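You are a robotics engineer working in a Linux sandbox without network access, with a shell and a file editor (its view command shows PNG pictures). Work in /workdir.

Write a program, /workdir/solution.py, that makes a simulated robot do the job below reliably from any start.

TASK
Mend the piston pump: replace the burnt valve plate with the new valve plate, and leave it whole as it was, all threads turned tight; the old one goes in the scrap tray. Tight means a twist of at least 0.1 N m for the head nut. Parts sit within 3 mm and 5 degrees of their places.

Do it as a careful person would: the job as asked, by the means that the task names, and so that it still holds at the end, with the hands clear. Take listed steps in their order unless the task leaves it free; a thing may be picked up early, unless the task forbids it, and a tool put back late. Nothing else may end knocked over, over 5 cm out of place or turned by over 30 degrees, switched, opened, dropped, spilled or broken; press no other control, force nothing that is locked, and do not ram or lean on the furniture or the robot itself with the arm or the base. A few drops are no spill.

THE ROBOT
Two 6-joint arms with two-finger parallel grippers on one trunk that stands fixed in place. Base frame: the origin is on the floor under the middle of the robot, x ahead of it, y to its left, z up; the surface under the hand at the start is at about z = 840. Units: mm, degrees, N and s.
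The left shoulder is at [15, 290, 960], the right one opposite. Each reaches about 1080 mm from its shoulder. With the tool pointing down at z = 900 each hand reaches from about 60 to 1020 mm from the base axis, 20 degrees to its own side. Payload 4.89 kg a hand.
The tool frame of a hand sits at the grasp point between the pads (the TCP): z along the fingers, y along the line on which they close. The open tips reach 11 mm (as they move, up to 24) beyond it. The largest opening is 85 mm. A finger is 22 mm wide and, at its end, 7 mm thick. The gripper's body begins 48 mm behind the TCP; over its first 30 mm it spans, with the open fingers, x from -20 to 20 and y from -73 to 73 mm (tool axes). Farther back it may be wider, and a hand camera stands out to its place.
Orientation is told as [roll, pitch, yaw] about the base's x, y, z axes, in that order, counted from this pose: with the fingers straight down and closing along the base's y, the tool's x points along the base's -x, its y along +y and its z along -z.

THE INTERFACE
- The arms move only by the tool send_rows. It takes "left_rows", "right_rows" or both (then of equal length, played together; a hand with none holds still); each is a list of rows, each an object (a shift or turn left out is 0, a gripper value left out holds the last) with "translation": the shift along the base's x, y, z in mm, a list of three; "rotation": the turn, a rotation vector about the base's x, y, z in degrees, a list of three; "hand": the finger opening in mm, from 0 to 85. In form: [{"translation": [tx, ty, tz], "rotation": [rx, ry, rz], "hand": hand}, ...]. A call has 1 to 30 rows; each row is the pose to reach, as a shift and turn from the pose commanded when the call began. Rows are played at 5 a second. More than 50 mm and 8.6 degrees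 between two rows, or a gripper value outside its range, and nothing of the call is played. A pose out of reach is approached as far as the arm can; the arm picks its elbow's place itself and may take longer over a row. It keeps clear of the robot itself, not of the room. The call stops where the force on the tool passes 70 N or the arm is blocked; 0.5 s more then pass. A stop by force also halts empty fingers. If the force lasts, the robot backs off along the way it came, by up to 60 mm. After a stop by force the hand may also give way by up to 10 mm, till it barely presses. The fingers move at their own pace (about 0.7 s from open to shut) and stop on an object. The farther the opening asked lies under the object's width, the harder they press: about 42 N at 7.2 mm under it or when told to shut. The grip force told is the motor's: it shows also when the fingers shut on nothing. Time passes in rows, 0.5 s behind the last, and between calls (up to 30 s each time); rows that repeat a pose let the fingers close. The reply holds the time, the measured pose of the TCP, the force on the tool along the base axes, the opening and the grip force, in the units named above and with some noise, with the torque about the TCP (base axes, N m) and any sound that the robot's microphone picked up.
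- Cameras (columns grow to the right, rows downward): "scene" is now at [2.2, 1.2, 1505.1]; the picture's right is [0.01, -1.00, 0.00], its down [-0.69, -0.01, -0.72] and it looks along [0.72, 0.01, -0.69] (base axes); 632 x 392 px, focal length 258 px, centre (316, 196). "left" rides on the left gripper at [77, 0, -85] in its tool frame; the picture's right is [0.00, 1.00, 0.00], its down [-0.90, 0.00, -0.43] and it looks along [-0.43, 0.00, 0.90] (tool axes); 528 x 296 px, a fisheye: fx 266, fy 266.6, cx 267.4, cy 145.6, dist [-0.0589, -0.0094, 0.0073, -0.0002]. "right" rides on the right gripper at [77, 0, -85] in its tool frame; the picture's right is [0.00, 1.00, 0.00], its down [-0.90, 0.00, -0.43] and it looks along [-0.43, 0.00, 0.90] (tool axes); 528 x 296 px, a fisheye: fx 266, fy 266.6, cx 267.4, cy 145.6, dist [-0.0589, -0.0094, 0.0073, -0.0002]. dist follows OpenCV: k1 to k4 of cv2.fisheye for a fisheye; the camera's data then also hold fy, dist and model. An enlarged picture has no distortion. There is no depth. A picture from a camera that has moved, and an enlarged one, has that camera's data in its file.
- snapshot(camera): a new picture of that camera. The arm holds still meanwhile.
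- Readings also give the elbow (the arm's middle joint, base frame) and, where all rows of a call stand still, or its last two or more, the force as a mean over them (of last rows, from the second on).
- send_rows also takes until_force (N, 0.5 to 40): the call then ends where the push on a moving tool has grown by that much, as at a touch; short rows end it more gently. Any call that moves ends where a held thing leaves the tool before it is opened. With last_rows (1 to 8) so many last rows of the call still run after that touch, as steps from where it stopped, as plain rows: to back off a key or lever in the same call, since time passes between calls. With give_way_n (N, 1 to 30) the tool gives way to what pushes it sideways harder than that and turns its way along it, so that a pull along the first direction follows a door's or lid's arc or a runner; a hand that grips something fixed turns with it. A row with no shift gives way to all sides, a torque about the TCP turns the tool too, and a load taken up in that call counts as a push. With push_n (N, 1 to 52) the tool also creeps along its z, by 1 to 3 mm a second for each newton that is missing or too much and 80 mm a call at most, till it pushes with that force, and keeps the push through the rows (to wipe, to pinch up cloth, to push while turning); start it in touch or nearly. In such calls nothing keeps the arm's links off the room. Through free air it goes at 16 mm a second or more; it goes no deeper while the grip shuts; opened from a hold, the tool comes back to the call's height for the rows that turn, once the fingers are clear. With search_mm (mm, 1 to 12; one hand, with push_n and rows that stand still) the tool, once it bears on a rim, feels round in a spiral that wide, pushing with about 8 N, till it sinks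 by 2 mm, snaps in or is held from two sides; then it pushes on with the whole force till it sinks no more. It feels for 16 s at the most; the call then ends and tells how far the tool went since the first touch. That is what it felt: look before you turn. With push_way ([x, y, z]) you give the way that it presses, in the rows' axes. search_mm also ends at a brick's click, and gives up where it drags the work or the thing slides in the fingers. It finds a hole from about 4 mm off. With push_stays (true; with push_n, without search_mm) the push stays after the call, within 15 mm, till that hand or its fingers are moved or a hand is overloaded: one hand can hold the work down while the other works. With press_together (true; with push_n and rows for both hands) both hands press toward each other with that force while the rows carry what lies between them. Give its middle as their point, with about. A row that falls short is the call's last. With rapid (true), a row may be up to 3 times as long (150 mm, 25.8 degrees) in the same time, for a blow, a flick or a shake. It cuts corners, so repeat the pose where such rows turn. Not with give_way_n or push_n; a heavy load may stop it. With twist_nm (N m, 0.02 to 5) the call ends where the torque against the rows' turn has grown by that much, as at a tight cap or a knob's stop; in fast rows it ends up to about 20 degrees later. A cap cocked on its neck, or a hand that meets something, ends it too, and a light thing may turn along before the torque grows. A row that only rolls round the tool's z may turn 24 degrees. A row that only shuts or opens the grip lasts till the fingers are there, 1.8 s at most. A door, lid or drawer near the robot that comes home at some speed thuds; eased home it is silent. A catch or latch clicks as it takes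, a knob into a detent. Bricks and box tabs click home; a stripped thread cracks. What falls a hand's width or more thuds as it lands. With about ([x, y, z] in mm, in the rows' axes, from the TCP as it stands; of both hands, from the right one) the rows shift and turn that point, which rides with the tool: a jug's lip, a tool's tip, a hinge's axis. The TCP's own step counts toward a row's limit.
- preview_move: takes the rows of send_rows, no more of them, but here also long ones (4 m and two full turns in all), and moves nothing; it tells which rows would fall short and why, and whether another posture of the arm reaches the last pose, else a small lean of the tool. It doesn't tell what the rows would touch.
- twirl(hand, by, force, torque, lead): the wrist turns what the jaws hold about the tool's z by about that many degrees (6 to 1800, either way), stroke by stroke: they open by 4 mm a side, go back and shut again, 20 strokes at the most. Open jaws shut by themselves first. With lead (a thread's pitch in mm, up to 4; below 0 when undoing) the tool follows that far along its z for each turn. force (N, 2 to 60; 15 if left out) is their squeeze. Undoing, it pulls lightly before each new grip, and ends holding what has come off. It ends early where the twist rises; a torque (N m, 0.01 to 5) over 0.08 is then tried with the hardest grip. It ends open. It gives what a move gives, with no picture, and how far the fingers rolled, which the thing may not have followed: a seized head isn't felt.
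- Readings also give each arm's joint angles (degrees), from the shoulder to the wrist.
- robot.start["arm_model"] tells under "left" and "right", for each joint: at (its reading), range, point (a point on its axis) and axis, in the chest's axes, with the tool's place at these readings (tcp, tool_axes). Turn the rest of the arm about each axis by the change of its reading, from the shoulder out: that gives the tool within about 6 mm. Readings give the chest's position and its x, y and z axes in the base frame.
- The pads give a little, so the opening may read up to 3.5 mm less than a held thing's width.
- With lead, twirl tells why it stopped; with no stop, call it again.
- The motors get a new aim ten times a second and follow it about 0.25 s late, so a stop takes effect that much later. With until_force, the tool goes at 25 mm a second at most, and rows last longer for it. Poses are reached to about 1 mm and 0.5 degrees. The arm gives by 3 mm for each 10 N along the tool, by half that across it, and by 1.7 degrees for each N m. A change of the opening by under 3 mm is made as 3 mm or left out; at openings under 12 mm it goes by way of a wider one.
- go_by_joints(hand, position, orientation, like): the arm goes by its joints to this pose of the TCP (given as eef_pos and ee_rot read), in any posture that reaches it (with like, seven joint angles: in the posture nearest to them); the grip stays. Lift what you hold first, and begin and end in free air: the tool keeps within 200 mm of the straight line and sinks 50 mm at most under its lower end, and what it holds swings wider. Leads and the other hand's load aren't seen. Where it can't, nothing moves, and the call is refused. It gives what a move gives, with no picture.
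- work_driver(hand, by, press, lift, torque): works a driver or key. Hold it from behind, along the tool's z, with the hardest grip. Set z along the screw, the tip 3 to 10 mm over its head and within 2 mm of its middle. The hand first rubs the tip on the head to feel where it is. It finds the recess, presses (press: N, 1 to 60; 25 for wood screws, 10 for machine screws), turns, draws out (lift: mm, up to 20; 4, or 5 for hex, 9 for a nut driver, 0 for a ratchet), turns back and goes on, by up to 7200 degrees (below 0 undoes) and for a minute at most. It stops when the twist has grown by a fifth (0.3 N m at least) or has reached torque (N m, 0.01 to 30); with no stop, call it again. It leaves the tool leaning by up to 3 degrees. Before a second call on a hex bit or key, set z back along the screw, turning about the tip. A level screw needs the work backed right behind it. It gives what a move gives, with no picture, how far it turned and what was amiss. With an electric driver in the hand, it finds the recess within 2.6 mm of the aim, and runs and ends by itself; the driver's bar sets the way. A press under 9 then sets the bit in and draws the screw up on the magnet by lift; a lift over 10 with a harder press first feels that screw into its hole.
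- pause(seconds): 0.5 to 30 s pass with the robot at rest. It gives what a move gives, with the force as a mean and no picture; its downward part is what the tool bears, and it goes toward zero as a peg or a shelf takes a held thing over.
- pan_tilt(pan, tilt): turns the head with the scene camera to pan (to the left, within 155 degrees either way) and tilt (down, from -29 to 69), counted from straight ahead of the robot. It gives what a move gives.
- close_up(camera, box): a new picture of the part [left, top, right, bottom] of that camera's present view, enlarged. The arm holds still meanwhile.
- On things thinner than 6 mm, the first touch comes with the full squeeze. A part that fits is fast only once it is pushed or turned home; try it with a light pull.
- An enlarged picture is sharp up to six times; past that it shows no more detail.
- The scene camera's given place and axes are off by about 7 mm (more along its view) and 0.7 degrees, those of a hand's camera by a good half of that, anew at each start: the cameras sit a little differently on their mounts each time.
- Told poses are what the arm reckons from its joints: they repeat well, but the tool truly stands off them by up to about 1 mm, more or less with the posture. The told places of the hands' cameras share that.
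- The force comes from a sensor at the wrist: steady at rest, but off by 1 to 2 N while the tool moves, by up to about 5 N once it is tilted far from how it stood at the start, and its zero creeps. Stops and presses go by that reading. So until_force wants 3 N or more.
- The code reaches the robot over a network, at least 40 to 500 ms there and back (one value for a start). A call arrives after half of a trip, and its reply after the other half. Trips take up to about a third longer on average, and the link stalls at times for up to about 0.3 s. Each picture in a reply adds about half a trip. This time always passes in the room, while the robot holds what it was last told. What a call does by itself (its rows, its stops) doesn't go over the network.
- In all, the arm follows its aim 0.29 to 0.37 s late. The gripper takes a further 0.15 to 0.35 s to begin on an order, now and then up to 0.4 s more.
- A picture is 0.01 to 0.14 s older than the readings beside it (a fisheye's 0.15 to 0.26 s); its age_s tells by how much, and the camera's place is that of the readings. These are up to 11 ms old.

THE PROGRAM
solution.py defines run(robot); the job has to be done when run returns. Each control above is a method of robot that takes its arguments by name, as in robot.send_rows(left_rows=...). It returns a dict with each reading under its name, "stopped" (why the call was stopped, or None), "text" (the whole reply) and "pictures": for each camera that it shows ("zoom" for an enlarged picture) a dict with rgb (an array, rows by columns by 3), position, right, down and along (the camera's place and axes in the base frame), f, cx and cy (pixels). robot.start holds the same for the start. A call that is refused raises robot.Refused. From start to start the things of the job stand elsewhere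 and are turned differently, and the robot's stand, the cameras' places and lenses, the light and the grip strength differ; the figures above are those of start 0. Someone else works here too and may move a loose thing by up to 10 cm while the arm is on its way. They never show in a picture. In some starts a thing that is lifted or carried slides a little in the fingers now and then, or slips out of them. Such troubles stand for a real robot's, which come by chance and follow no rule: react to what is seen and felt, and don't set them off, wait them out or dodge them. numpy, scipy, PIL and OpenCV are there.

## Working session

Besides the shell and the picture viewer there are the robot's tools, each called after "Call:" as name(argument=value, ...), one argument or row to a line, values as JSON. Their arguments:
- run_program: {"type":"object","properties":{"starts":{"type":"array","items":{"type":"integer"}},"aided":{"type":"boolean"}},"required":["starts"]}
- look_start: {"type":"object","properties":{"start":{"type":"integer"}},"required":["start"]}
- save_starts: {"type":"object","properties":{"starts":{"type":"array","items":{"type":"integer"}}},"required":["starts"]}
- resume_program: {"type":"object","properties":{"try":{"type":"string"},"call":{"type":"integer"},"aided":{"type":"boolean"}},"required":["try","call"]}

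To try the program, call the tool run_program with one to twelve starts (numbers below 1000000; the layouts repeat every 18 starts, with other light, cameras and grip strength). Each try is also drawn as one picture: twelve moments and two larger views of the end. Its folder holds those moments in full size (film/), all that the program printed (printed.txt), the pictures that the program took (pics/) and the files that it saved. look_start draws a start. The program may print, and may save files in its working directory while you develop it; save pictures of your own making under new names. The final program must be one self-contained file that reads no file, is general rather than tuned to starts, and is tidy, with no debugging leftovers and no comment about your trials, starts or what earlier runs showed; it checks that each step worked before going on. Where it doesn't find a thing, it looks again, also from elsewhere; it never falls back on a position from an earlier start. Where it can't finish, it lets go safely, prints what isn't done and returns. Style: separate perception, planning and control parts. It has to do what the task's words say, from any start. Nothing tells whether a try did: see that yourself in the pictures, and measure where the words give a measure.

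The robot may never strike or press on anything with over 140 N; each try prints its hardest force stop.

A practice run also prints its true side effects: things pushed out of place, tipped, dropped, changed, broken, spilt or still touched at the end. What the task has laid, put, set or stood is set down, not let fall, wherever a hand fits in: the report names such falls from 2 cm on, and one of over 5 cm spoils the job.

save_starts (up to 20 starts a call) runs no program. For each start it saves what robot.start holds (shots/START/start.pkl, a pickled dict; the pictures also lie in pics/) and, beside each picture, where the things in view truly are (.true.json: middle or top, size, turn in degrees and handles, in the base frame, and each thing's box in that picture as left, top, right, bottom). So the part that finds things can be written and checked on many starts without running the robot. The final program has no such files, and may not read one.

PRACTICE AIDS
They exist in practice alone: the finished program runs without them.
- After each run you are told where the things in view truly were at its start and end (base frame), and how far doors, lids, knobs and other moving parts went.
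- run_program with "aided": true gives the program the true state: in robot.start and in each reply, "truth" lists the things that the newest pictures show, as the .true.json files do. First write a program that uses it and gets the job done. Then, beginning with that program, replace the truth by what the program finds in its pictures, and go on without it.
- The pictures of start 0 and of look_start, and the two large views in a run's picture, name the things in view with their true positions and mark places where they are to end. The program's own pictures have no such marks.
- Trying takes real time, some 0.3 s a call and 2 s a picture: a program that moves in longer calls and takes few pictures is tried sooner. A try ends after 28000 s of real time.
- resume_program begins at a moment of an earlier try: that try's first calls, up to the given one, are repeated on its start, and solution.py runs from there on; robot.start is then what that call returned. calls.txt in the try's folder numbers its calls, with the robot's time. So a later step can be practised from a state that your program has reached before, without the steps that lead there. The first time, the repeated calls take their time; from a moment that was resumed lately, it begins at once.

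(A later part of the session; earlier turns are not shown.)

```bash
cd /workdir && sed -n 275,360p src/e_job.py; cat src/d_control.py
```

```text
            raise Trouble(f"the {part.name} is out of reach")
        return max(options, key=lambda option: option[0], default=(0, None, None))[1:]

    def pick(self, part, rough=False):
        """Take a loose part, after a close look at it, and lift it clear."""
        just_found = None
        for _ in range(2 * TRIES):
            from_above, just_found = just_found, None
            arm, way = self.best_approach(part, rough)
            if not rough and (way is None or part.askew):
                self.bring_near(part)
                continue
            self.use(arm)
            self.go(way.top, OPEN)
            arm.move(way.hover)
            kind, before = part.kind, part.place
            found = self.measure(kind, before, 14, part.askew) or from_above
            if not found:
                arm.move(way.top)
                if not self.search(part, part.xy, 200):
                    raise Trouble(f"the {part.name} not found")
                just_found = part.kind, part.place
                continue
            part.kind, part.place = found
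            turn = wrap(part.place[3] - before[3], kind.rough_step if rough else kind.grip_step)
            part.askew |= bool(part.kind.tipped) and part.kind is not kind
            if part.kind is kind and distance(part.place, before) < 12 and (abs(turn) < 10 or kind is NUT):
                grip = grip_pose(kind, part.place, way.grip[3] + turn, way.tilt)
                if self.reach_down(kind, grip, rough) and self.clasp(part, rough):
                    self.tilt = way.tilt
                    self.lift(part, way, grip)
                    return
                arm.move(way.hover)
            arm.move(way.top)
        raise Trouble(f"the {part.name} could not be picked up")

    def reach_down(self, kind, grip, rough=False):
        """Lower the open fingers round a part. True if nothing was in their way."""
        arm, above = self.active, shifted(grip, z=kind.height + TIP - kind.hold + 10)
        touched = arm.feel(above, grip, force=6, opening=kind.opening + 20 * rough)
        return not touched or arm.at[2] < grip[2] + (6 if rough else 3.5)

    def lift(self, part, way, grip):
        """Take the part just gripped to travel height, setting it upright if it lay askew."""
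        arm = self.active
        road = self.layout.low_road(arm.reach, part.kind, part.place, way)
        arm.move(shifted(grip, z=25), step=10)
        lean = way.tilt * heading(grip[3] - 90)
        arm.move(*(pose(where, where[2], grip[3], lean if where is road[-1] else grip[4:]) for where in road))

    def lay(self, part, hand, place):
        """Set the held part down at that pose. True if it met a surface at about that level."""
        arm, down = self.active, shifted(hand, place[:2], place[2])
        way = way_to(arm.reach, self.site, part.kind, place, down)
        if way is None:
            return False
        road = self.layout.low_road(arm.reach, part.kind, place, way)[::-1]
        self.go(road[0])
        try:
            arm.move(*road[1:], shifted(down, z=36))
            borne = arm.set_down(down, 12, force=4) and arm.at[2] < down[2] + SAG
        except Blocked:
            self.back_out(arm, part.kind.hold)
            return False
        if borne:
            part.place, part.askew = place, False
            self.release(min(arm.width + (22 if self.tilt else 14), OPEN))
        arm.move(way.hover, way.top)
        return borne

    def ways_to_lay(self, arm, part, yaw=0.0, tilt=0.0):
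        """The ways (see Layout.spot) for a part that an arm has taken at that yaw and tilt.

        A tipped nut settles by itself, so the hand may lean less; either arm takes it up again, aslant.
        Anything else is taken up squarely by the working arm.
        """
        def hold(by, roll, lean=0.0):
            return by.reach, grip_pose(part.kind, np.zeros(6), by.reach.yaw_like(xy, roll), lean)

        xy = self.site.xy
        if part.kind.tipped:
            return [(hold(arm, yaw + side - part.place[3], tilt / 2), hold(taker, side, TIPPED_TILT))
                    for taker in self.ready_arms() for side in taker.reach.azimuth(xy) + LAYING_TURNS]
        sides = yaw + LAYING_TURNS if tilt else [arm.reach.azimuth(xy)]
        return [(hold(arm, side, tilt), hold(self.arm, self.arm.reach.azimuth(xy))) for side in sides]

# ======================================================================================
# Control: moving one arm and using its camera
# ======================================================================================

def line(start, end, step=40.0, turn=7.5):
    """Rows (pose, opening) from one pose to another. A lean turns along with the yaw."""
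    start, end = (np.r_[where[:4], turned(where[4:], -where[3])] for where in (start, end))
    change = end - start
    count = np.ceil(max(1, np.linalg.norm(change[:3]) / step, np.linalg.norm(change[3:]) / turn))
    return [(np.r_[where[:4], turned(where[4:], where[3])], None)
            for where in np.linspace(start, end, int(count) + 1)[1:]]


def roll(start, end, turn=23.5):
    """Rows of a quick turn about the upright tool."""
    return line(start, end, turn=turn)


class Arm:
    """One arm. `aim` is the pose last commanded, `at` the one last measured."""

    def __init__(self, robot, side):
        self.robot, self.side = robot, side
        self.reach = Reach(side, robot.start)
        self._read(robot.start)
        self.aim = self.at.copy()
        self.fix = NO_FIX
        self._first_picture, self._first_pose = robot.start["pictures"][side], self.at

    def _read(self, reply):
        def reading(name):
            return np.asarray(reply[f"{self.side}_{name}"], float)

        self.push, self.twist, self.width = reading("ft_force")[2], reading("torque")[2], reading("width")
        turn = Rotation.from_euler("xyz", reading("ee_rot"), degrees=True)
        up = turn.apply([0, 0, 1])
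        lean = np.degrees(np.arccos(min(1, up[2]))) * heading(bearing(up) + 90)
        yaw = bearing((Rotation.from_rotvec([*lean, 0], degrees=True).inv() * turn).apply([1, 0, 0]))
        joints = reading("joint angles")
        wound = self.reach.inward * (joints[0] - joints[6])
        self.at = np.r_[reading("eef_pos"), wound + wrap(yaw - wound), lean]

    def _send(self, rows, guards):
        axes, sent = tool_axes(self.aim), []
        for where, opening in rows:
            turn = Rotation.from_matrix(tool_axes(where) @ axes.T).as_rotvec(degrees=True)
            sent.append({"translation": (where[:3] - self.aim[:3]).tolist(), "rotation": turn.tolist()})
            if opening is not None:
                sent[-1]["hand"] = float(opening)
        reply = self.robot.send_rows(**{f"{self.side}_rows": sent}, **guards)
        self._read(reply)
        stop = reply["stopped"]
        if not stop:
            self.aim = rows[-1][0].copy()
        elif "until_force" in guards and "row's line" in stop:
            corners = [self.aim] + [where for where, _ in rows]
            way = np.vstack([np.linspace(a, b, 50) for a, b in zip(corners, corners[1:])])
            self.aim = way[np.linalg.norm(way - self.at, axis=1).argmin()]
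        else:
            self.aim = self.at.copy()
            if not ("twist_nm" in guards and "torque grew" in stop):
                raise (Lost if "left the tool" in stop else Blocked)(stop)
        return bool(stop)

    def play(self, rows, **guards):
        """Play any number of rows. True if one of the guards ended them early."""
        return any(self._send(rows[i:i + 30], guards) for i in range(0, len(rows), 30))

    def glide(self, rows):
        """Play rows that end in free air, and see that the hand got there."""
        self.play(rows)
        error = self.at - self.aim
        if np.linalg.norm(error) > 5:
            self.aim = self.at.copy()
            raise Trouble("the hand fell short of its pose")
        self.aim = self.aim + 0.3 * error

    def move(self, *poses, opening=None, step=40.0):
        """Go through poses in free air without cutting corners; the fingers move on the last leg."""
        rows, last = [], self.aim
        for where in poses:
            if where is not poses[-1] and np.linalg.norm(where - last) < 1:
                continue
            upright_turn = abs(where[3] - last[3]) > 8 and np.abs(np.delete(where - last, 3)).max() < 1e-6
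            leg = roll(last, where) if upright_turn and np.hypot(*last[4:]) < 0.3 else line(last, where, step)
            if where is poses[-1]:
                leg[0] = (leg[0][0], opening)
            rows += [(last, None)] * (2 if rows else 0) + leg
            last = where
        self.glide(rows)

    def travel(self, target, height, opening=None):
        """Go up to the height, turn, cross over and come down to the target."""
        up = self.reach.drawn_in(at_height(self.aim, max(height, min(self.aim[2], target[2]))))
        spun = up.copy()
        if np.hypot(*up[4:]) < 0.3:
            spun[3] = np.clip(target[3], *(self.reach.azimuth(up) + np.array([-YAW_RANGE, YAW_RANGE])))
        over = at_height(target, max(height, target[2]))
        legs = [up, spun] if self.aim[2] < height + 20 else [at_height(spun, self.aim[2])]
        self.move(*legs, *([over] if over[2] > target[2] + 1 else []), target, opening=opening)

    def feel(self, *poses, force, step=5.0, opening=None):
        """Go slowly through poses. True if something resisted with that force on the way."""
        rows = [row for a, b in zip((self.aim, *poses), poses) for row in line(a, b, step)]
        return self.play([(rows[0][0], opening), *rows[1:]], until_force=force)

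    def set_down(self, target, beyond, force):
        """Feel down to a pose and a little beyond it, slowing for the touch. True if there was one."""
        near = at_height(target, min(self.aim[2], target[2] + 8))
        return self.play(line(self.aim, near, 5) + line(near, shifted(target, z=-beyond), 2), until_force=force)

    def fingers(self, opening):
        self.play([(self.aim, opening)])

    def holds(self, kind):
        return -1.5 < self.width - kind.width < 3

    def snapshot(self):
        return View(self.robot.snapshot(camera=self.side)["pictures"][self.side], self.fix)

    def close_up(self, xy, z, radius):
        """An enlarged view of a circle on the level z, or None if it lies outside the picture."""
        first, turn = self._first_picture, tool_axes(self.at) @ tool_axes(self._first_pose).T
        now = dict(first, **{key: turn @ first[key] for key in ("right", "down", "along")},
                   position=self.at[:3] + turn @ (first["position"] - self._first_pose[:3]))
        ring = xy + radius * heading(np.arange(0, 360, 30))
        pixels = View(now, self.fix).project(np.c_[ring, np.full(len(ring), z)])
        size = np.array(np.shape(first["rgb"])[1::-1])
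        middle = (pixels.min(0) + pixels.max(0)) / 2
        if (middle < 0).any() or (middle > size).any():
            return None
        side = int(np.clip(np.ptp(pixels, axis=0).max(), 80, size.min()))
        corner = np.clip(middle - side / 2, 0, size - side).astype(int)
        reply = self.robot.close_up(camera=self.side, box=[*corner.tolist(), *(corner + side).tolist()])
        return View(reply["pictures"]["zoom"], self.fix)
```

```bash
cd /workdir && cat src/a_model.py src/c_planning.py
```

```text
"""Replace the burnt valve plate of the piston pump.

One arm undoes the four head nuts, lays head and oil baffle aside, puts the burnt plate in
the scrap tray, fits the new plate and builds the pump up again.

The file has five parts: the model, perception, planning, control and the job itself.
Units are mm, degrees, N and N m. A pose is [x, y, z, yaw, lean about x, lean about y].
"""
from copy import copy
from dataclasses import dataclass, replace
from functools import partial
from itertools import product

import cv2
import numpy as np
from scipy.optimize import least_squares, minimize
from scipy.spatial.transform import Rotation

# ======================================================================================
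# Model: the shapes of robot and parts
# ======================================================================================

BENCH = 840.0           # rough height of the bench, refined by touch
MAT = 2.0               # thickness of the mat
TIP = 24.8              # reach of the nearly shut fingertips beyond the TCP
OPEN = 85.0
YAW_RANGE = 168.0       # usable roll of the hand to either side of the arm's azimuth

# Heights on the pump, above the bench.
PLATE_SEAT, HEAD_SEAT, BAFFLE_SEAT, NUT_SEAT = 128.0, 132.0, 147.0, 166.0
PIN_TOP, STUD_TOP, PUMP_TOP = 159.0, 175.0, 192.0
PUMP_RADIUS, LUG_RADIUS = 62.0, 78.0
BASE_SIDE = TRAY_SIDE = 150.0
BASE_TOP, TRAY_FLOOR, TRAY_RIM = 12.0, 6.0, 30.0

STUD_CIRCLE = 44.0
STUD_ANGLES = (40.0, 230.0, 140.0, 310.0)       # crosswise; uneven, so parts fit one way only
PITCH = 1.25
CAP_OFFSET = 10.5                               # red cap at -y, blue cap at +y of the head


class Trouble(Exception):
    """A step did not work."""


class Lost(Trouble):
    """A part has left the fingers, or is not where they reach for it."""


class Blocked(Trouble):
    """The arm has met something."""


def heading(angle):
    angle = np.radians(angle)
    return np.stack([np.cos(angle), np.sin(angle)], -1)


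def bearing(vector):
    return np.degrees(np.arctan2(vector[1], vector[0]))


def turned(xy, angle):
    xy = np.asarray(xy, float)
    return xy[..., :1] * heading(angle) + xy[..., 1:2] * heading(angle + 90)


def wrap(angle, period=360.0):
    return (angle + period / 2) % period - period / 2


def distance(a, b):
    return np.linalg.norm(np.asarray(a, float)[..., :2] - np.asarray(b, float)[..., :2], axis=-1)


def pose(xy, z, yaw, lean=(0.0, 0.0)):
    return np.array([xy[0], xy[1], z, yaw, *lean], float)


def shifted(start, xy=(0.0, 0.0), z=0.0, yaw=0.0):
    return start + pose(xy, z, yaw)


def at_height(start, z):
    return shifted(start, z=z - start[2])


def rotation(where):
    """The turn of a pose as a matrix: first its yaw, then its lean."""
    lean = Rotation.from_rotvec([where[4], where[5], 0], degrees=True)
    return (lean * Rotation.from_euler("z", where[3], degrees=True)).as_matrix()


def tool_axes(where):
    """The tool's x, y and z in the base frame, as columns."""
    return rotation(where) * [-1, 1, -1]


@dataclass(frozen=True)
class Kind:
    """A sort of part. Heights count from its foot."""
    height: float
    radius: float
    seat: float             # height of its foot on the pump, above the bench
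    hold: float             # height of the TCP while it is held
    width: float            # finger opening while it is held
    opening: float          # finger opening on the way to it
    grip_yaw: float         # yaw of the hand against the part's own angle ...
    grip_step: float        # ... and the step in which that grip repeats
    rough_step: float       # the step in which there is a grip that does for fetching it
    room: float             # radius to keep free round it on the bench
    circles: tuple = ()     # round edges seen from above as (x, y, z, radius), the rim first
    tipped: float = 0.0     # how far it has fallen over toward its own angle

    def rim(self, place):
        """The middle of the topmost wide edge of such a part at that pose."""
        return place[:3] + [0, 0, self.circles[0][2] if self.circles else 0]


HOLES = tuple((*STUD_CIRCLE * heading(a), 4.0, 4.6) for a in STUD_ANGLES)
PORTS = tuple((*36.0 * heading(a), 4.0, 3.2) for a in (0, 90, 180, 270))
PLATE = Kind(height=31, radius=53, seat=PLATE_SEAT, hold=33, width=16.7, opening=30,
             grip_yaw=0, grip_step=180, rough_step=60, room=65, circles=((0, 0, 4.0, 53.0), *HOLES, *PORTS))
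HEAD = Kind(height=56, radius=53, seat=HEAD_SEAT, hold=61, width=25.8, opening=42,
            grip_yaw=90, grip_step=180, rough_step=90, room=80,
            circles=((0, 0, 34.0, 53.0), (0, -CAP_OFFSET, 56.0, 8.5), (0, CAP_OFFSET, 56.0, 8.5)))
BAFFLE = Kind(height=11, radius=22, seat=BAFFLE_SEAT, hold=24, width=42.2, opening=54,
              grip_yaw=0, grip_step=180, rough_step=45, room=50,
              circles=((0, 0, 11.0, 21.1), (0, 0, 11.0, 5.4)))
NUT = Kind(height=18, radius=8.5, seat=NUT_SEAT, hold=33, width=12.9, opening=26,
           grip_yaw=0, grip_step=60, rough_step=60, room=24)
LYING_NUT = replace(NUT, tipped=94, hold=27.3, width=14.2, opening=32, grip_step=360, rough_step=90, room=45)
UPTURNED_NUT = replace(LYING_NUT, tipped=180, hold=31, grip_step=60, rough_step=60)
NUTS = NUT, LYING_NUT, UPTURNED_NUT


@dataclass(eq=False)
class Part:
    """One part and where it was last seen or put."""
    name: str
    kind: Kind
    place: np.ndarray = None    # pose of the middle of its foot
    on_pump: bool = False
    askew: bool = False         # it does not stand flat on the bench
    home: np.ndarray = None     # its place on the pump
    booked: np.ndarray = None   # circles on the bench that are kept free for it, its own first

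    @property
    def xy(self):
        return self.place[:2]


# ======================================================================================
# Planning: reach, clearance, grasps and places to lay things
# ======================================================================================

UPPER_ARM, FOREARM, WRIST_SIDE, WRIST_BACK, WRIST_UP = 425.0, 392.0, 134.0, 100.0, 242.0
HOVER = 68.0            # a load lifted by this much passes over any loose part
SPARE_ROOM = (25.0, 12.0, 0.0)      # kept round a loose part beyond what it needs: the most that fits
TIPPED_TILT, RIGHTING_TILT = -40.0, 32.0        # lean of the hand as it takes a tipped nut and as it stands it up

# The open hand with its camera as balls (x, y, z, radius) in the tool frame.
HAND_BALLS = np.array([(0, side * 42, -22, 22) for side in (-1, 1)]
                      + [(0, side * 48, -60, 26) for side in (-1, 1)]
                      + [(0, 0, -z, 44) for z in range(90, 250, 30)]
                      + [(77, 0, -88, 31), (48, 0, -100, 30)], float)


def hand_balls(where):
    return np.c_[where[:3] + HAND_BALLS[:, :3] @ tool_axes(where).T, HAND_BALLS[:, 3]]


def cylinder_clearance(balls, xy, radius, top):
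    aside, above = np.maximum(distance(balls, xy) - radius, 0), np.maximum(balls[:, 2] - top, 0)
    return (np.hypot(aside, above) - balls[:, 3]).min()


def footprint(kind, hand):
    """Circles (x, y, radius) to keep free round a part at the origin: its own, and those under a leaning hand."""
    low = [(x, y, radius) for x, y, z, radius in hand_balls(hand)[2:] if z - radius < HEAD.height]
    return np.array([(0, 0, kind.room), *low], float)


class Reach:
    """The geometry of one arm, elbow up."""

    def __init__(self, side, start):
        self.inward = 1.0 if side == "right" else -1.0
        self.shoulder = np.add(start["chest position"], start["arm_model"][side]["point"][0])

    def azimuth(self, xy):
        away = np.asarray(xy)[:2] - self.shoulder[:2]
        return bearing(away) - self.inward * np.degrees(np.arcsin(min(1, WRIST_SIDE / np.hypot(*away))))

    def yaw_like(self, xy, yaw, step=360.0):
        """Of the yaws a whole number of steps apart, the one nearest to the arm's azimuth."""
        return self.azimuth(xy) + wrap(yaw - self.azimuth(xy), step)

    def wrist(self, where):
        """The three wrist joints, from the hand inward."""
        along = tool_axes(where)[:, 2]
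        outer = where[:3] - WRIST_UP * along
        left = np.r_[heading(self.azimuth(outer) + 90), 0]
        forward = np.cross(along, left)
        middle = outer - WRIST_BACK * forward / np.linalg.norm(forward)
        return outer, middle, middle - self.inward * WRIST_SIDE * left

    def reaches(self, where):
        stretch = np.linalg.norm(self.wrist(where)[2] - self.shoulder)
        return 250 < stretch < UPPER_ARM + FOREARM - 6 and abs(where[3] - self.azimuth(where)) <= YAW_RANGE

    def drawn_in(self, where, most=120):
        """The pose, drawn toward the shoulder until the arm reaches it; as it is if that takes too much."""
        poses = (shifted(where, -back * heading(self.azimuth(where))) for back in range(0, most + 1, 15))
        return next(filter(self.reaches, poses), where)

    def balls(self, where):
        """Wrist and forearm as balls. The wrist's housings stand out beyond its joints."""
        outer, middle, inner = self.wrist(where)
        span = np.linalg.norm(inner - self.shoulder)
        out = (inner - self.shoulder) / span
        up = np.array([0, 0, 1]) - out[2] * out
        along = (span ** 2 + UPPER_ARM ** 2 - FOREARM ** 2) / (2 * span)
        rise = np.sqrt(max(0, UPPER_ARM ** 2 - along ** 2))
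        elbow = self.shoulder + along * out + rise * up / np.linalg.norm(up)
        links = np.vstack([np.linspace(outer, 1.45 * middle - 0.45 * outer, 5),
                           np.linspace(middle, 1.3 * inner - 0.3 * middle, 6), np.linspace(inner, elbow, 12)])
        return np.c_[links, np.full(len(links), 45)]


@dataclass
class Site:
    """The pump's axis and angle, and the height of the bench."""
    xy: np.ndarray
    angle: float
    bench: float
    top: float = PUMP_TOP       # more while a fallen part may lie on the pump

    def studs(self):
        return [self.xy + STUD_CIRCLE * heading(self.angle + a) for a in STUD_ANGLES]

    def travel_height(self, hold=TIP):
        """Height of the TCP at which fingers or load pass over the pump."""
        return self.bench + self.top + 12 + hold

    def leaflet_clearance(self, balls):
        """Clearance from the wedge right of the pump in which its leaning leaflet may stand."""
        along, across = turned(balls[:, :2] - self.xy, -self.angle).T
        height = balls[:, 2] - self.bench
        gaps = [np.abs(along - 20) - 190, height - 213, 0.82 * (across + 114) + 0.57 * height]
        return (np.max(gaps, 0) - balls[:, 3]).min()


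@dataclass
class Approach:
    """The way to a part on the bench: from travel height to a view of it, then to the grip."""
    top: np.ndarray
    hover: np.ndarray
    grip: np.ndarray
    pump: float             # smallest clearances on the way
    leaflet: float
    tilt: float = 0.0
    merit: float = 0.0


def grip_pose(kind, place, yaw, tilt=0.0):
    """The hand on a part at that pose, leaning against it by tilt about the line on which the fingers close."""
    tips = place[:3] + rotation(place)[:, 2] * (kind.hold - TIP + 9 * abs(np.sin(np.radians(tilt))))
    hand = np.r_[tips, yaw, place[4:] + tilt * heading(yaw - 90)]
    hand[:3] -= TIP * tool_axes(hand)[:, 2]
    return hand


def way_to(reach, site, kind, place, grip):
    """The way down to a grip on a part, wide of the pump and drawn in as far as the reach needs; None if blocked."""
    atop = place[2] > site.bench + PLATE_SEAT
    wide = 0 if atop else max(0, LUG_RADIUS + kind.radius - distance(place, site.xy))
    hover = shifted(grip, wide * heading(bearing(place[:2] - site.xy)), HOVER)
    top = reach.drawn_in(at_height(hover, max(site.travel_height(grip[2] - place[2]), hover[2])))
    if not (reach.reaches(top) and reach.reaches(hover)):
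        return None
    slope = np.linspace(hover, top, 5)
    balls = np.vstack([shape(where) for where in (grip, *slope) for shape in (hand_balls, reach.balls)])
    pump = 30 if atop else cylinder_clearance(balls, site.xy, PUMP_RADIUS, site.bench + PUMP_TOP)
    if distance(top, hover) > 0:
        load = place[:2] + slope[:, :2] - grip[:2]
        pump = min(pump, distance(load, site.xy).min() - PUMP_RADIUS - kind.radius)
    return Approach(top, hover, grip, pump, site.leaflet_clearance(balls)) if pump > 3 else None


def plan_approach(reach, layout, part, things, rough):
    """The clearest and most upright way to a part off the pump, or None if there is none.

    `things` are the loose things about, as (xy, radius, top).
    A rough grip only serves to fetch the part: the hand may lean, and take it by any two flats.
    """
    site, kind, ways = layout.site, part.kind, []
    azimuth = reach.azimuth(part.xy)
    for turn in np.arange(0, 360, kind.rough_step if rough else kind.grip_step):
        yaw = reach.yaw_like(part.xy, part.place[3] + kind.grip_yaw + turn)
        on_pump = wrap(site.angle + kind.grip_yaw + turn - reach.azimuth(site.xy))
        if not rough and abs(on_pump) > YAW_RANGE:
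            continue
        square = TIPPED_TILT if kind.tipped and not rough else 0.0
        for tilt in np.arange(-40, 41, 2.5) if rough and abs(yaw - azimuth) < 155 else [square]:
            way = way_to(reach, site, kind, part.place, grip_pose(kind, part.place, yaw, tilt))
            if way:
                way.tilt = tilt
                crowding = min(5, *(cylinder_clearance(hand_balls(way.grip), *thing) for thing in things))
                clear = layout.is_clear([*hand_balls(way.grip), *reach.balls(way.grip)])
                way.merit = (min(way.pump, 30) + 0.5 * min(way.leaflet, 10) + crowding + 15 * clear
                             - 0.3 * abs(tilt) - 0.02 * abs(yaw - azimuth))
                ways.append(way)
    return max(ways, key=lambda way: way.merit, default=None)


class Layout:
    """Where on the bench there is room to lay parts, going by a scene picture."""

    def __init__(self, view, pump_seen, site, tray):
        self.chart, mat, bare = bare_bench(view, pump_seen)
        self.chart.xy += site.xy - pump_seen
        self.site, self.tray, self.eye = site, tray, view.origin
        low = self.hidden_by(site.xy, site.angle, BASE_SIDE + 40, BASE_TOP)
        low |= self.hidden_by(*tray, TRAY_SIDE + 50, TRAY_RIM)
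        self.room, self.headroom = self.chart.room(bare), self.chart.room(bare | low)
        self.on_mat, self.off_mat = self.chart.room(mat | low), self.chart.room(~mat)
        self.mat = cv2.convexHull(self.chart.xy[mat & self.chart.blobs(mat | low)[0]].astype(np.float32))
        self.backdrop, self.spare = self.headroom, SPARE_ROOM[0]

    def hidden_by(self, centre, angle, side, height):
        """Mask of the cells that lie under or behind a square box."""
        xy = self.chart.xy
        nearer = xy + (self.eye[:2] - xy) * height / (self.eye[2] - self.site.bench)
        return in_square(xy, centre, angle, side) | in_square(nearer, centre, angle, side)

    def add_view(self, view):
        """Count in the bare bench that a picture from elsewhere shows."""
        _, _, bare = bare_bench(view, self.site.xy)
        self.room, self.headroom = (self.chart.room(bare | (known > 0)) for known in (self.room, self.headroom))

    def level(self, xy):
        """Height of the surface at a place."""
        site = self.site
        if in_square(xy, site.xy, site.angle, BASE_SIDE):
            return site.bench + BASE_TOP
        if in_square(xy, *self.tray, TRAY_SIDE):
            return site.bench + TRAY_FLOOR
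        return site.bench + MAT * (cv2.pointPolygonTest(self.mat, xy.tolist(), False) > 0)

    def clearance(self, xy, z):
        """Free radius round points at the height z: bare bench lies under them or is seen behind them."""
        scale = (self.eye[2] - self.site.bench) / (self.eye[2] - z)
        behind = self.eye[:2] + scale * (xy - self.eye[:2])
        return np.maximum(self.chart.sample(self.headroom, xy), self.chart.sample(self.backdrop, behind) / scale / 1.4)

    def ball_margins(self, xy, balls):
        """For each ball low enough to meet clutter: its clearance when it is shifted by xy."""
        return [self.clearance(xy + ball[:2], ball[2]) - ball[3]
                for ball in balls if ball[2] - ball[3] < self.site.bench + 220]

    def is_clear(self, balls):
        return all(margin > 5 for margin in self.ball_margins(np.zeros((1, 2)), balls))

    def low_road(self, reach, kind, place, way):
        """Poses that take a load from over its place up to travel height, low for as long as there is room."""
        site, road = self.site, [way.hover, way.top]
        for along in np.arange(20, distance(place, site.xy) - 0.71 * BASE_SIDE - kind.radius, 20):
            shift = along * heading(bearing(site.xy - place[:2]))
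            nearer = way_to(reach, site, kind, shifted(place, shift), shifted(way.grip, shift))
            load = (*(place[:2] + shift), place[2] + HOVER, kind.radius)
            if not (nearer and nearer.pump > 15
                    and self.is_clear([load, *hand_balls(nearer.hover), *reach.balls(nearer.hover)])):
                break
            road = [way.hover, nearer.hover, nearer.top]
        return road

    def costs(self, kind, put, take, taken, lanes):
        """For each cell, how poor a place it is for a part; infinite where there is no room. See spot."""
        xy, site = self.chart.xy, self.site
        away, stretch = distance(xy, site.xy), distance(xy, take[0].shoulder)
        margins = [self.room - kind.room + 10, self.headroom - 65, away - 135, 900 - stretch,
                   np.maximum(self.on_mat, self.off_mat - 10) - kind.radius - 5,
                   beside_square(xy, *self.tray, TRAY_SIDE) - kind.opening / 2 - 20]
        for _, hand in (put, take):
            margins += self.ball_margins(xy, hand_balls(shifted(hand, z=site.bench)))
            margins += [distance(xy + own[:2], other) - own[2] - other[2] + 10
                        for own, other in product(footprint(kind, hand), taken)]
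        margin = np.min(margins, 0)
        cost = away + 20 * np.maximum(self.spare - margin, 0) + 3 * np.maximum(stretch - 800, 0)
        cost += 400 * ((self.on_mat > 0) != (kind is BAFFLE))     # brass shows best on the mat, steel on wood
        cost += 150 * (put[0] is not take[0])
        for end in lanes:
            cost += 250 * (np.min([distance(xy, on) for on in np.linspace(site.xy, end, 12)], 0) < 70)
        return np.where(margin > 5, cost, np.inf)

    def admits(self, kind, xy, reach, hand):
        """Whether an arm gets down to a part at that place, well clear of pump and clutter."""
        way = way_to(reach, self.site, kind, pose(xy, self.site.bench, 0), shifted(hand, xy, self.site.bench))
        return way is not None and way.pump > 25 and self.is_clear(reach.balls(way.grip))

    def spot(self, kind, ways, taken, lanes):
        """A free place for a part and the hand's pose for laying it there, or None.

        Each of the `ways` tells how it is laid down and how it is taken up again, both as an arm's
        reach and the hand's pose with the part at the origin. `taken` lists circles to keep out of,
        `lanes` the places between which and the pump it had better not lie.
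        """
        site, cells = self.site, self.chart.xy.reshape(-1, 2)
        costs = np.ravel([self.costs(kind, *way, taken, lanes) for way in ways])
        for index in np.argsort(costs, kind="stable")[:np.isfinite(costs).sum()]:
            (put, take), place = ways[index // len(cells)], cells[index % len(cells)]
            farther = place + 10 * heading(take[0].azimuth(place))
            load = np.linspace(*([*end, site.travel_height(0), 25] for end in (site.xy, place)), 12)
            if (site.leaflet_clearance(load) > 0
                    and self.admits(kind, place, *put) and self.admits(kind, farther, *take)):
                return place.copy(), put[1]
        return None
```

```bash
cd /workdir && grep -n "DROP" runs/055_start554/log.txt; awk '/DROP/{c++} c>=1' runs/055_start554/log.txt | tail -60 | cut -c1-260
```

```text
95:DROP [ 584.  -64. 1125.  -87.  -65.   -4.]
168:DROP [ 762.  -88. 1125.  -80.  -64.  -11.]
    find_nuts [[877.23, -24.27], 841.3, 14] -> [[878.36, -23.2]] 0.0s
    measure_nut [[878.36, -23.2], 841.3] -> None 0.2s
113 close_up close_up<measure<search {'camera': 'left', 'box': [134, 148, 214, 228]} real 526
    find_nuts [[774.46, -287.17], 839.3, 14] -> [[775.88, -289.18]] 0.0s
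    measure_nut [[775.88, -289.18], 839.3] -> None 0.2s
114 close_up close_up<measure<search {'camera': 'left', 'box': [328, 146, 408, 226]} real 527
    find_nuts [[918.21, -9.4], 841.3, 14] -> [] 0.0s
115 close_up close_up<measure<search {'camera': 'left', 'box': [195, 188, 275, 268]} real 528
    find_nuts [[891.07, -241.82], 839.3, 14] -> [[892.87, -241.33]] 0.0s
    measure_nut [[892.87, -241.33], 839.3] -> None 0.3s
116 345.9 l move<travel<go 11 [705.0, -88.2, 1096.1] [0.2, 0.0, 31.6] F [-0.1, 0.5, -0.4] Tz 0.01 w 85.3 0   real 531
117 snapshot snapshot<search<find_again {'camera': 'left'} real 532
    find_nuts [[725.01, -0.5], 1005.3, 53] -> [[690.64, 26.58], [752.0, -35.65]] 0.0s
    find_nuts [[713.1, -82.3], 839.3, 300] -> [[800.26, -181.16], [778.39, 93.17], [756.32, 127.08], [891.89, -217.64]] 0.1s
118 close_up close_up<measure<search {'camera': 'left', 'box': [135, 72, 215, 152]} real 533
    find_nuts [[800.26, -181.16], 839.3, 14] -> [] 0.0s
119 close_up close_up<measure<search {'camera': 'left', 'box': [301, 149, 381, 229]} real 534
    find_nuts [[778.39, 93.17], 841.3, 14] -> [] 0.0s
120 close_up close_up<measure<search {'camera': 'left', 'box': [325, 147, 405, 227]} real 536
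    find_nuts [[756.32, 127.08], 841.3, 14] -> [[757.32, 126.64]] 0.0s
    measure_nut [[757.32, 126.64], 841.3] -> None 0.3s
121 close_up close_up<measure<search {'camera': 'left', 'box': [95, 110, 175, 190]} real 537
    find_nuts [[891.89, -217.64], 839.3, 14] -> [[892.52, -216.54]] 0.0s
    measure_nut [[892.52, -216.54], 839.3] -> None 0.2s
122 350.8 l move<travel<go 9 [712.0, -72.7, 1095.4] [0.1, 0.1, -88.1] F [0.0, -0.3, 0.0] Tz 0.01 w 85.3 0   real 540
123 snapshot snapshot<search<find_again {'camera': 'left'} real 541
    find_nuts [[725.01, -0.5], 1005.3, 53] -> [] 0.0s
    find_nuts [[713.1, -82.3], 839.3, 300] -> [[788.38, -61.59], [566.02, -233.09], [938.5, -256.16]] 0.1s
124 close_up close_up<measure<search {'camera': 'left', 'box': [289, 43, 369, 123]} real 543
    find_nuts [[788.38, -61.59], 851.3, 14] -> [] 0.0s
125 close_up close_up<measure<search {'camera': 'left', 'box': [134, 146, 214, 226]} real 544
    find_nuts [[566.02, -233.09], 839.3, 14] -> [[568.46, -232.08]] 0.0s
    measure_nut [[568.46, -232.08], 839.3] -> None 0.3s
126 close_up close_up<measure<search {'camera': 'left', 'box': [354, 161, 434, 241]} real 545
    find_nuts [[938.5, -256.16], 839.3, 14] -> [] 0.0s
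127 355.4 l move<travel<go 11 [700.7, -84.7, 1095.9] [0.0, 0.0, 91.7] F [0.2, 0.2, 0.2] Tz 0.01 w 85.3 0   real 548
128 snapshot snapshot<search<find_again {'camera': 'left'} real 549
    find_nuts [[725.01, -0.5], 1005.3, 53] -> [[691.44, 20.39], [752.91, -35.29]] 0.0s
    find_nuts [[713.1, -82.3], 839.3, 300] -> [] 0.1s
129 359.6 l move<travel<go 14 [722.3, -76.6, 1095.9] [0.0, 0.0, -148.2] F [-0.3, 0.3, -0.1] Tz 0.01 w 85.3 0   real 553
130 snapshot snapshot<search<find_again {'camera': 'left'} real 554
    find_nuts [[725.01, -0.5], 1005.3, 53] -> [[752.77, -34.22]] 0.0s
    find_nuts [[713.1, -82.3], 839.3, 300] -> [[850.75, -245.14]] 0.1s
131 close_up close_up<measure<search {'camera': 'left', 'box': [374, 40, 454, 120]} real 555
    find_nuts [[850.75, -245.14], 839.3, 14] -> [[850.38, -246.34]] 0.0s
    measure_nut [[850.38, -246.34], 839.3] -> ['K94', [851.05, -247.78, 839.3, 278.6, 0.0, 0.0]] 0.2s
132 368.6 l move<travel<rest 30 [360.9, 480.8, 1290.1] [0.1, -0.1, 37.3] F [0.0, -0.2, -0.2] Tz 0.01 w 85.3 0   real 562
133 373.1 r move<travel<go 18 [797.6, -249.4, 1071.7] [0.0, 15.0, 8.8] F [0.5, -1.3, -0.4] Tz -0.02 w 85.3 0   real 566
134 374.8 r move<pick<bring_near 4 [850.3, -247.6, 1001.3] [-3.6, 10.4, 7.1] F [0.3, -0.8, 2.7] Tz -0.02 w 86.0 2 stopped in row 4 (right hand): the force on the tool passed its limit at 116 N (the readings are from after the stop); the commanded pose is now t
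Trying again: stopped in row 4 (right hand): the force on the tool passed its limit at 116 N (the readings are from after the stop); the commanded pose is now the measured one.
135 376.1 r move<back_out<carry 2 [819.3, -250.1, 1068.6] [-2.1, 11.3, 8.0] F [-0.1, -0.4, 0.0] Tz 0.0 w 85.3 0  {'stops so far': '1, the hardest at 116 N'} real 569
136 377.7 r move<travel<go 1 [796.0, -250.7, 1071.7] [1.3, 15.9, 9.4] F [0.4, -0.4, -1.4] Tz -0.01 w 85.3 0  {'stops so far': '1, the hardest at 116 N'} real 571
137 379.1 r move<pick<bring_near 4 [824.3, -248.9, 1006.6] [0.8, 15.8, 9.3] F [0.2, 0.3, 0.1] Tz 0.02 w 85.3 0 stopped in row 4 (right hand): the force on the tool passed its limit at 91 N (the readings are from after the stop); the commanded pose is now the m
Trying again: stopped in row 4 (right hand): the force on the tool passed its limit at 91 N (the readings are from after the stop); the commanded pose is now the measured one.
138 380.4 r move<back_out<carry 2 [795.0, -250.6, 1068.1] [0.9, 16.1, 9.3] F [-0.2, -0.2, -0.7] Tz -0.01 w 85.3 0  {'stops so far': '2, the hardest at 116 N'} real 574
139 381.7 r move<travel<go 1 [797.9, -249.2, 1072.8] [0.3, 15.3, 8.6] F [-0.3, -0.4, -0.7] Tz -0.01 w 85.3 0  {'stops so far': '2, the hardest at 116 N'} real 575
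140 383.4 r move<pick<bring_near 4 [847.1, -247.1, 1002.5] [-2.0, 11.9, 7.5] F [-0.7, 1.2, 6.4] Tz -0.02 w 85.3 0 stopped in row 4 (right hand): the force on the tool passed its limit at 88 N (the readings are from after the stop); the commanded pose is now th
Stopped: stopped in row 4 (right hand): the force on the tool passed its limit at 88 N (the readings are from after the stop); the commanded pose is now the measured one
141 384.6 r move<back_out<rest 2 [816.5, -249.6, 1065.8] [-1.4, 12.4, 7.7] F [0.0, -0.6, -1.1] Tz -0.01 w 85.3 0  {'stops so far': '3, the hardest at 116 N'} real 579
142 388.8 r move<travel<rest 17 [359.2, -480.5, 1288.9] [0.8, 0.1, -37.2] F [0.3, -0.1, 0.1] Tz 0.01 w 85.3 0  {'stops so far': '3, the hardest at 116 N'} real 583
```

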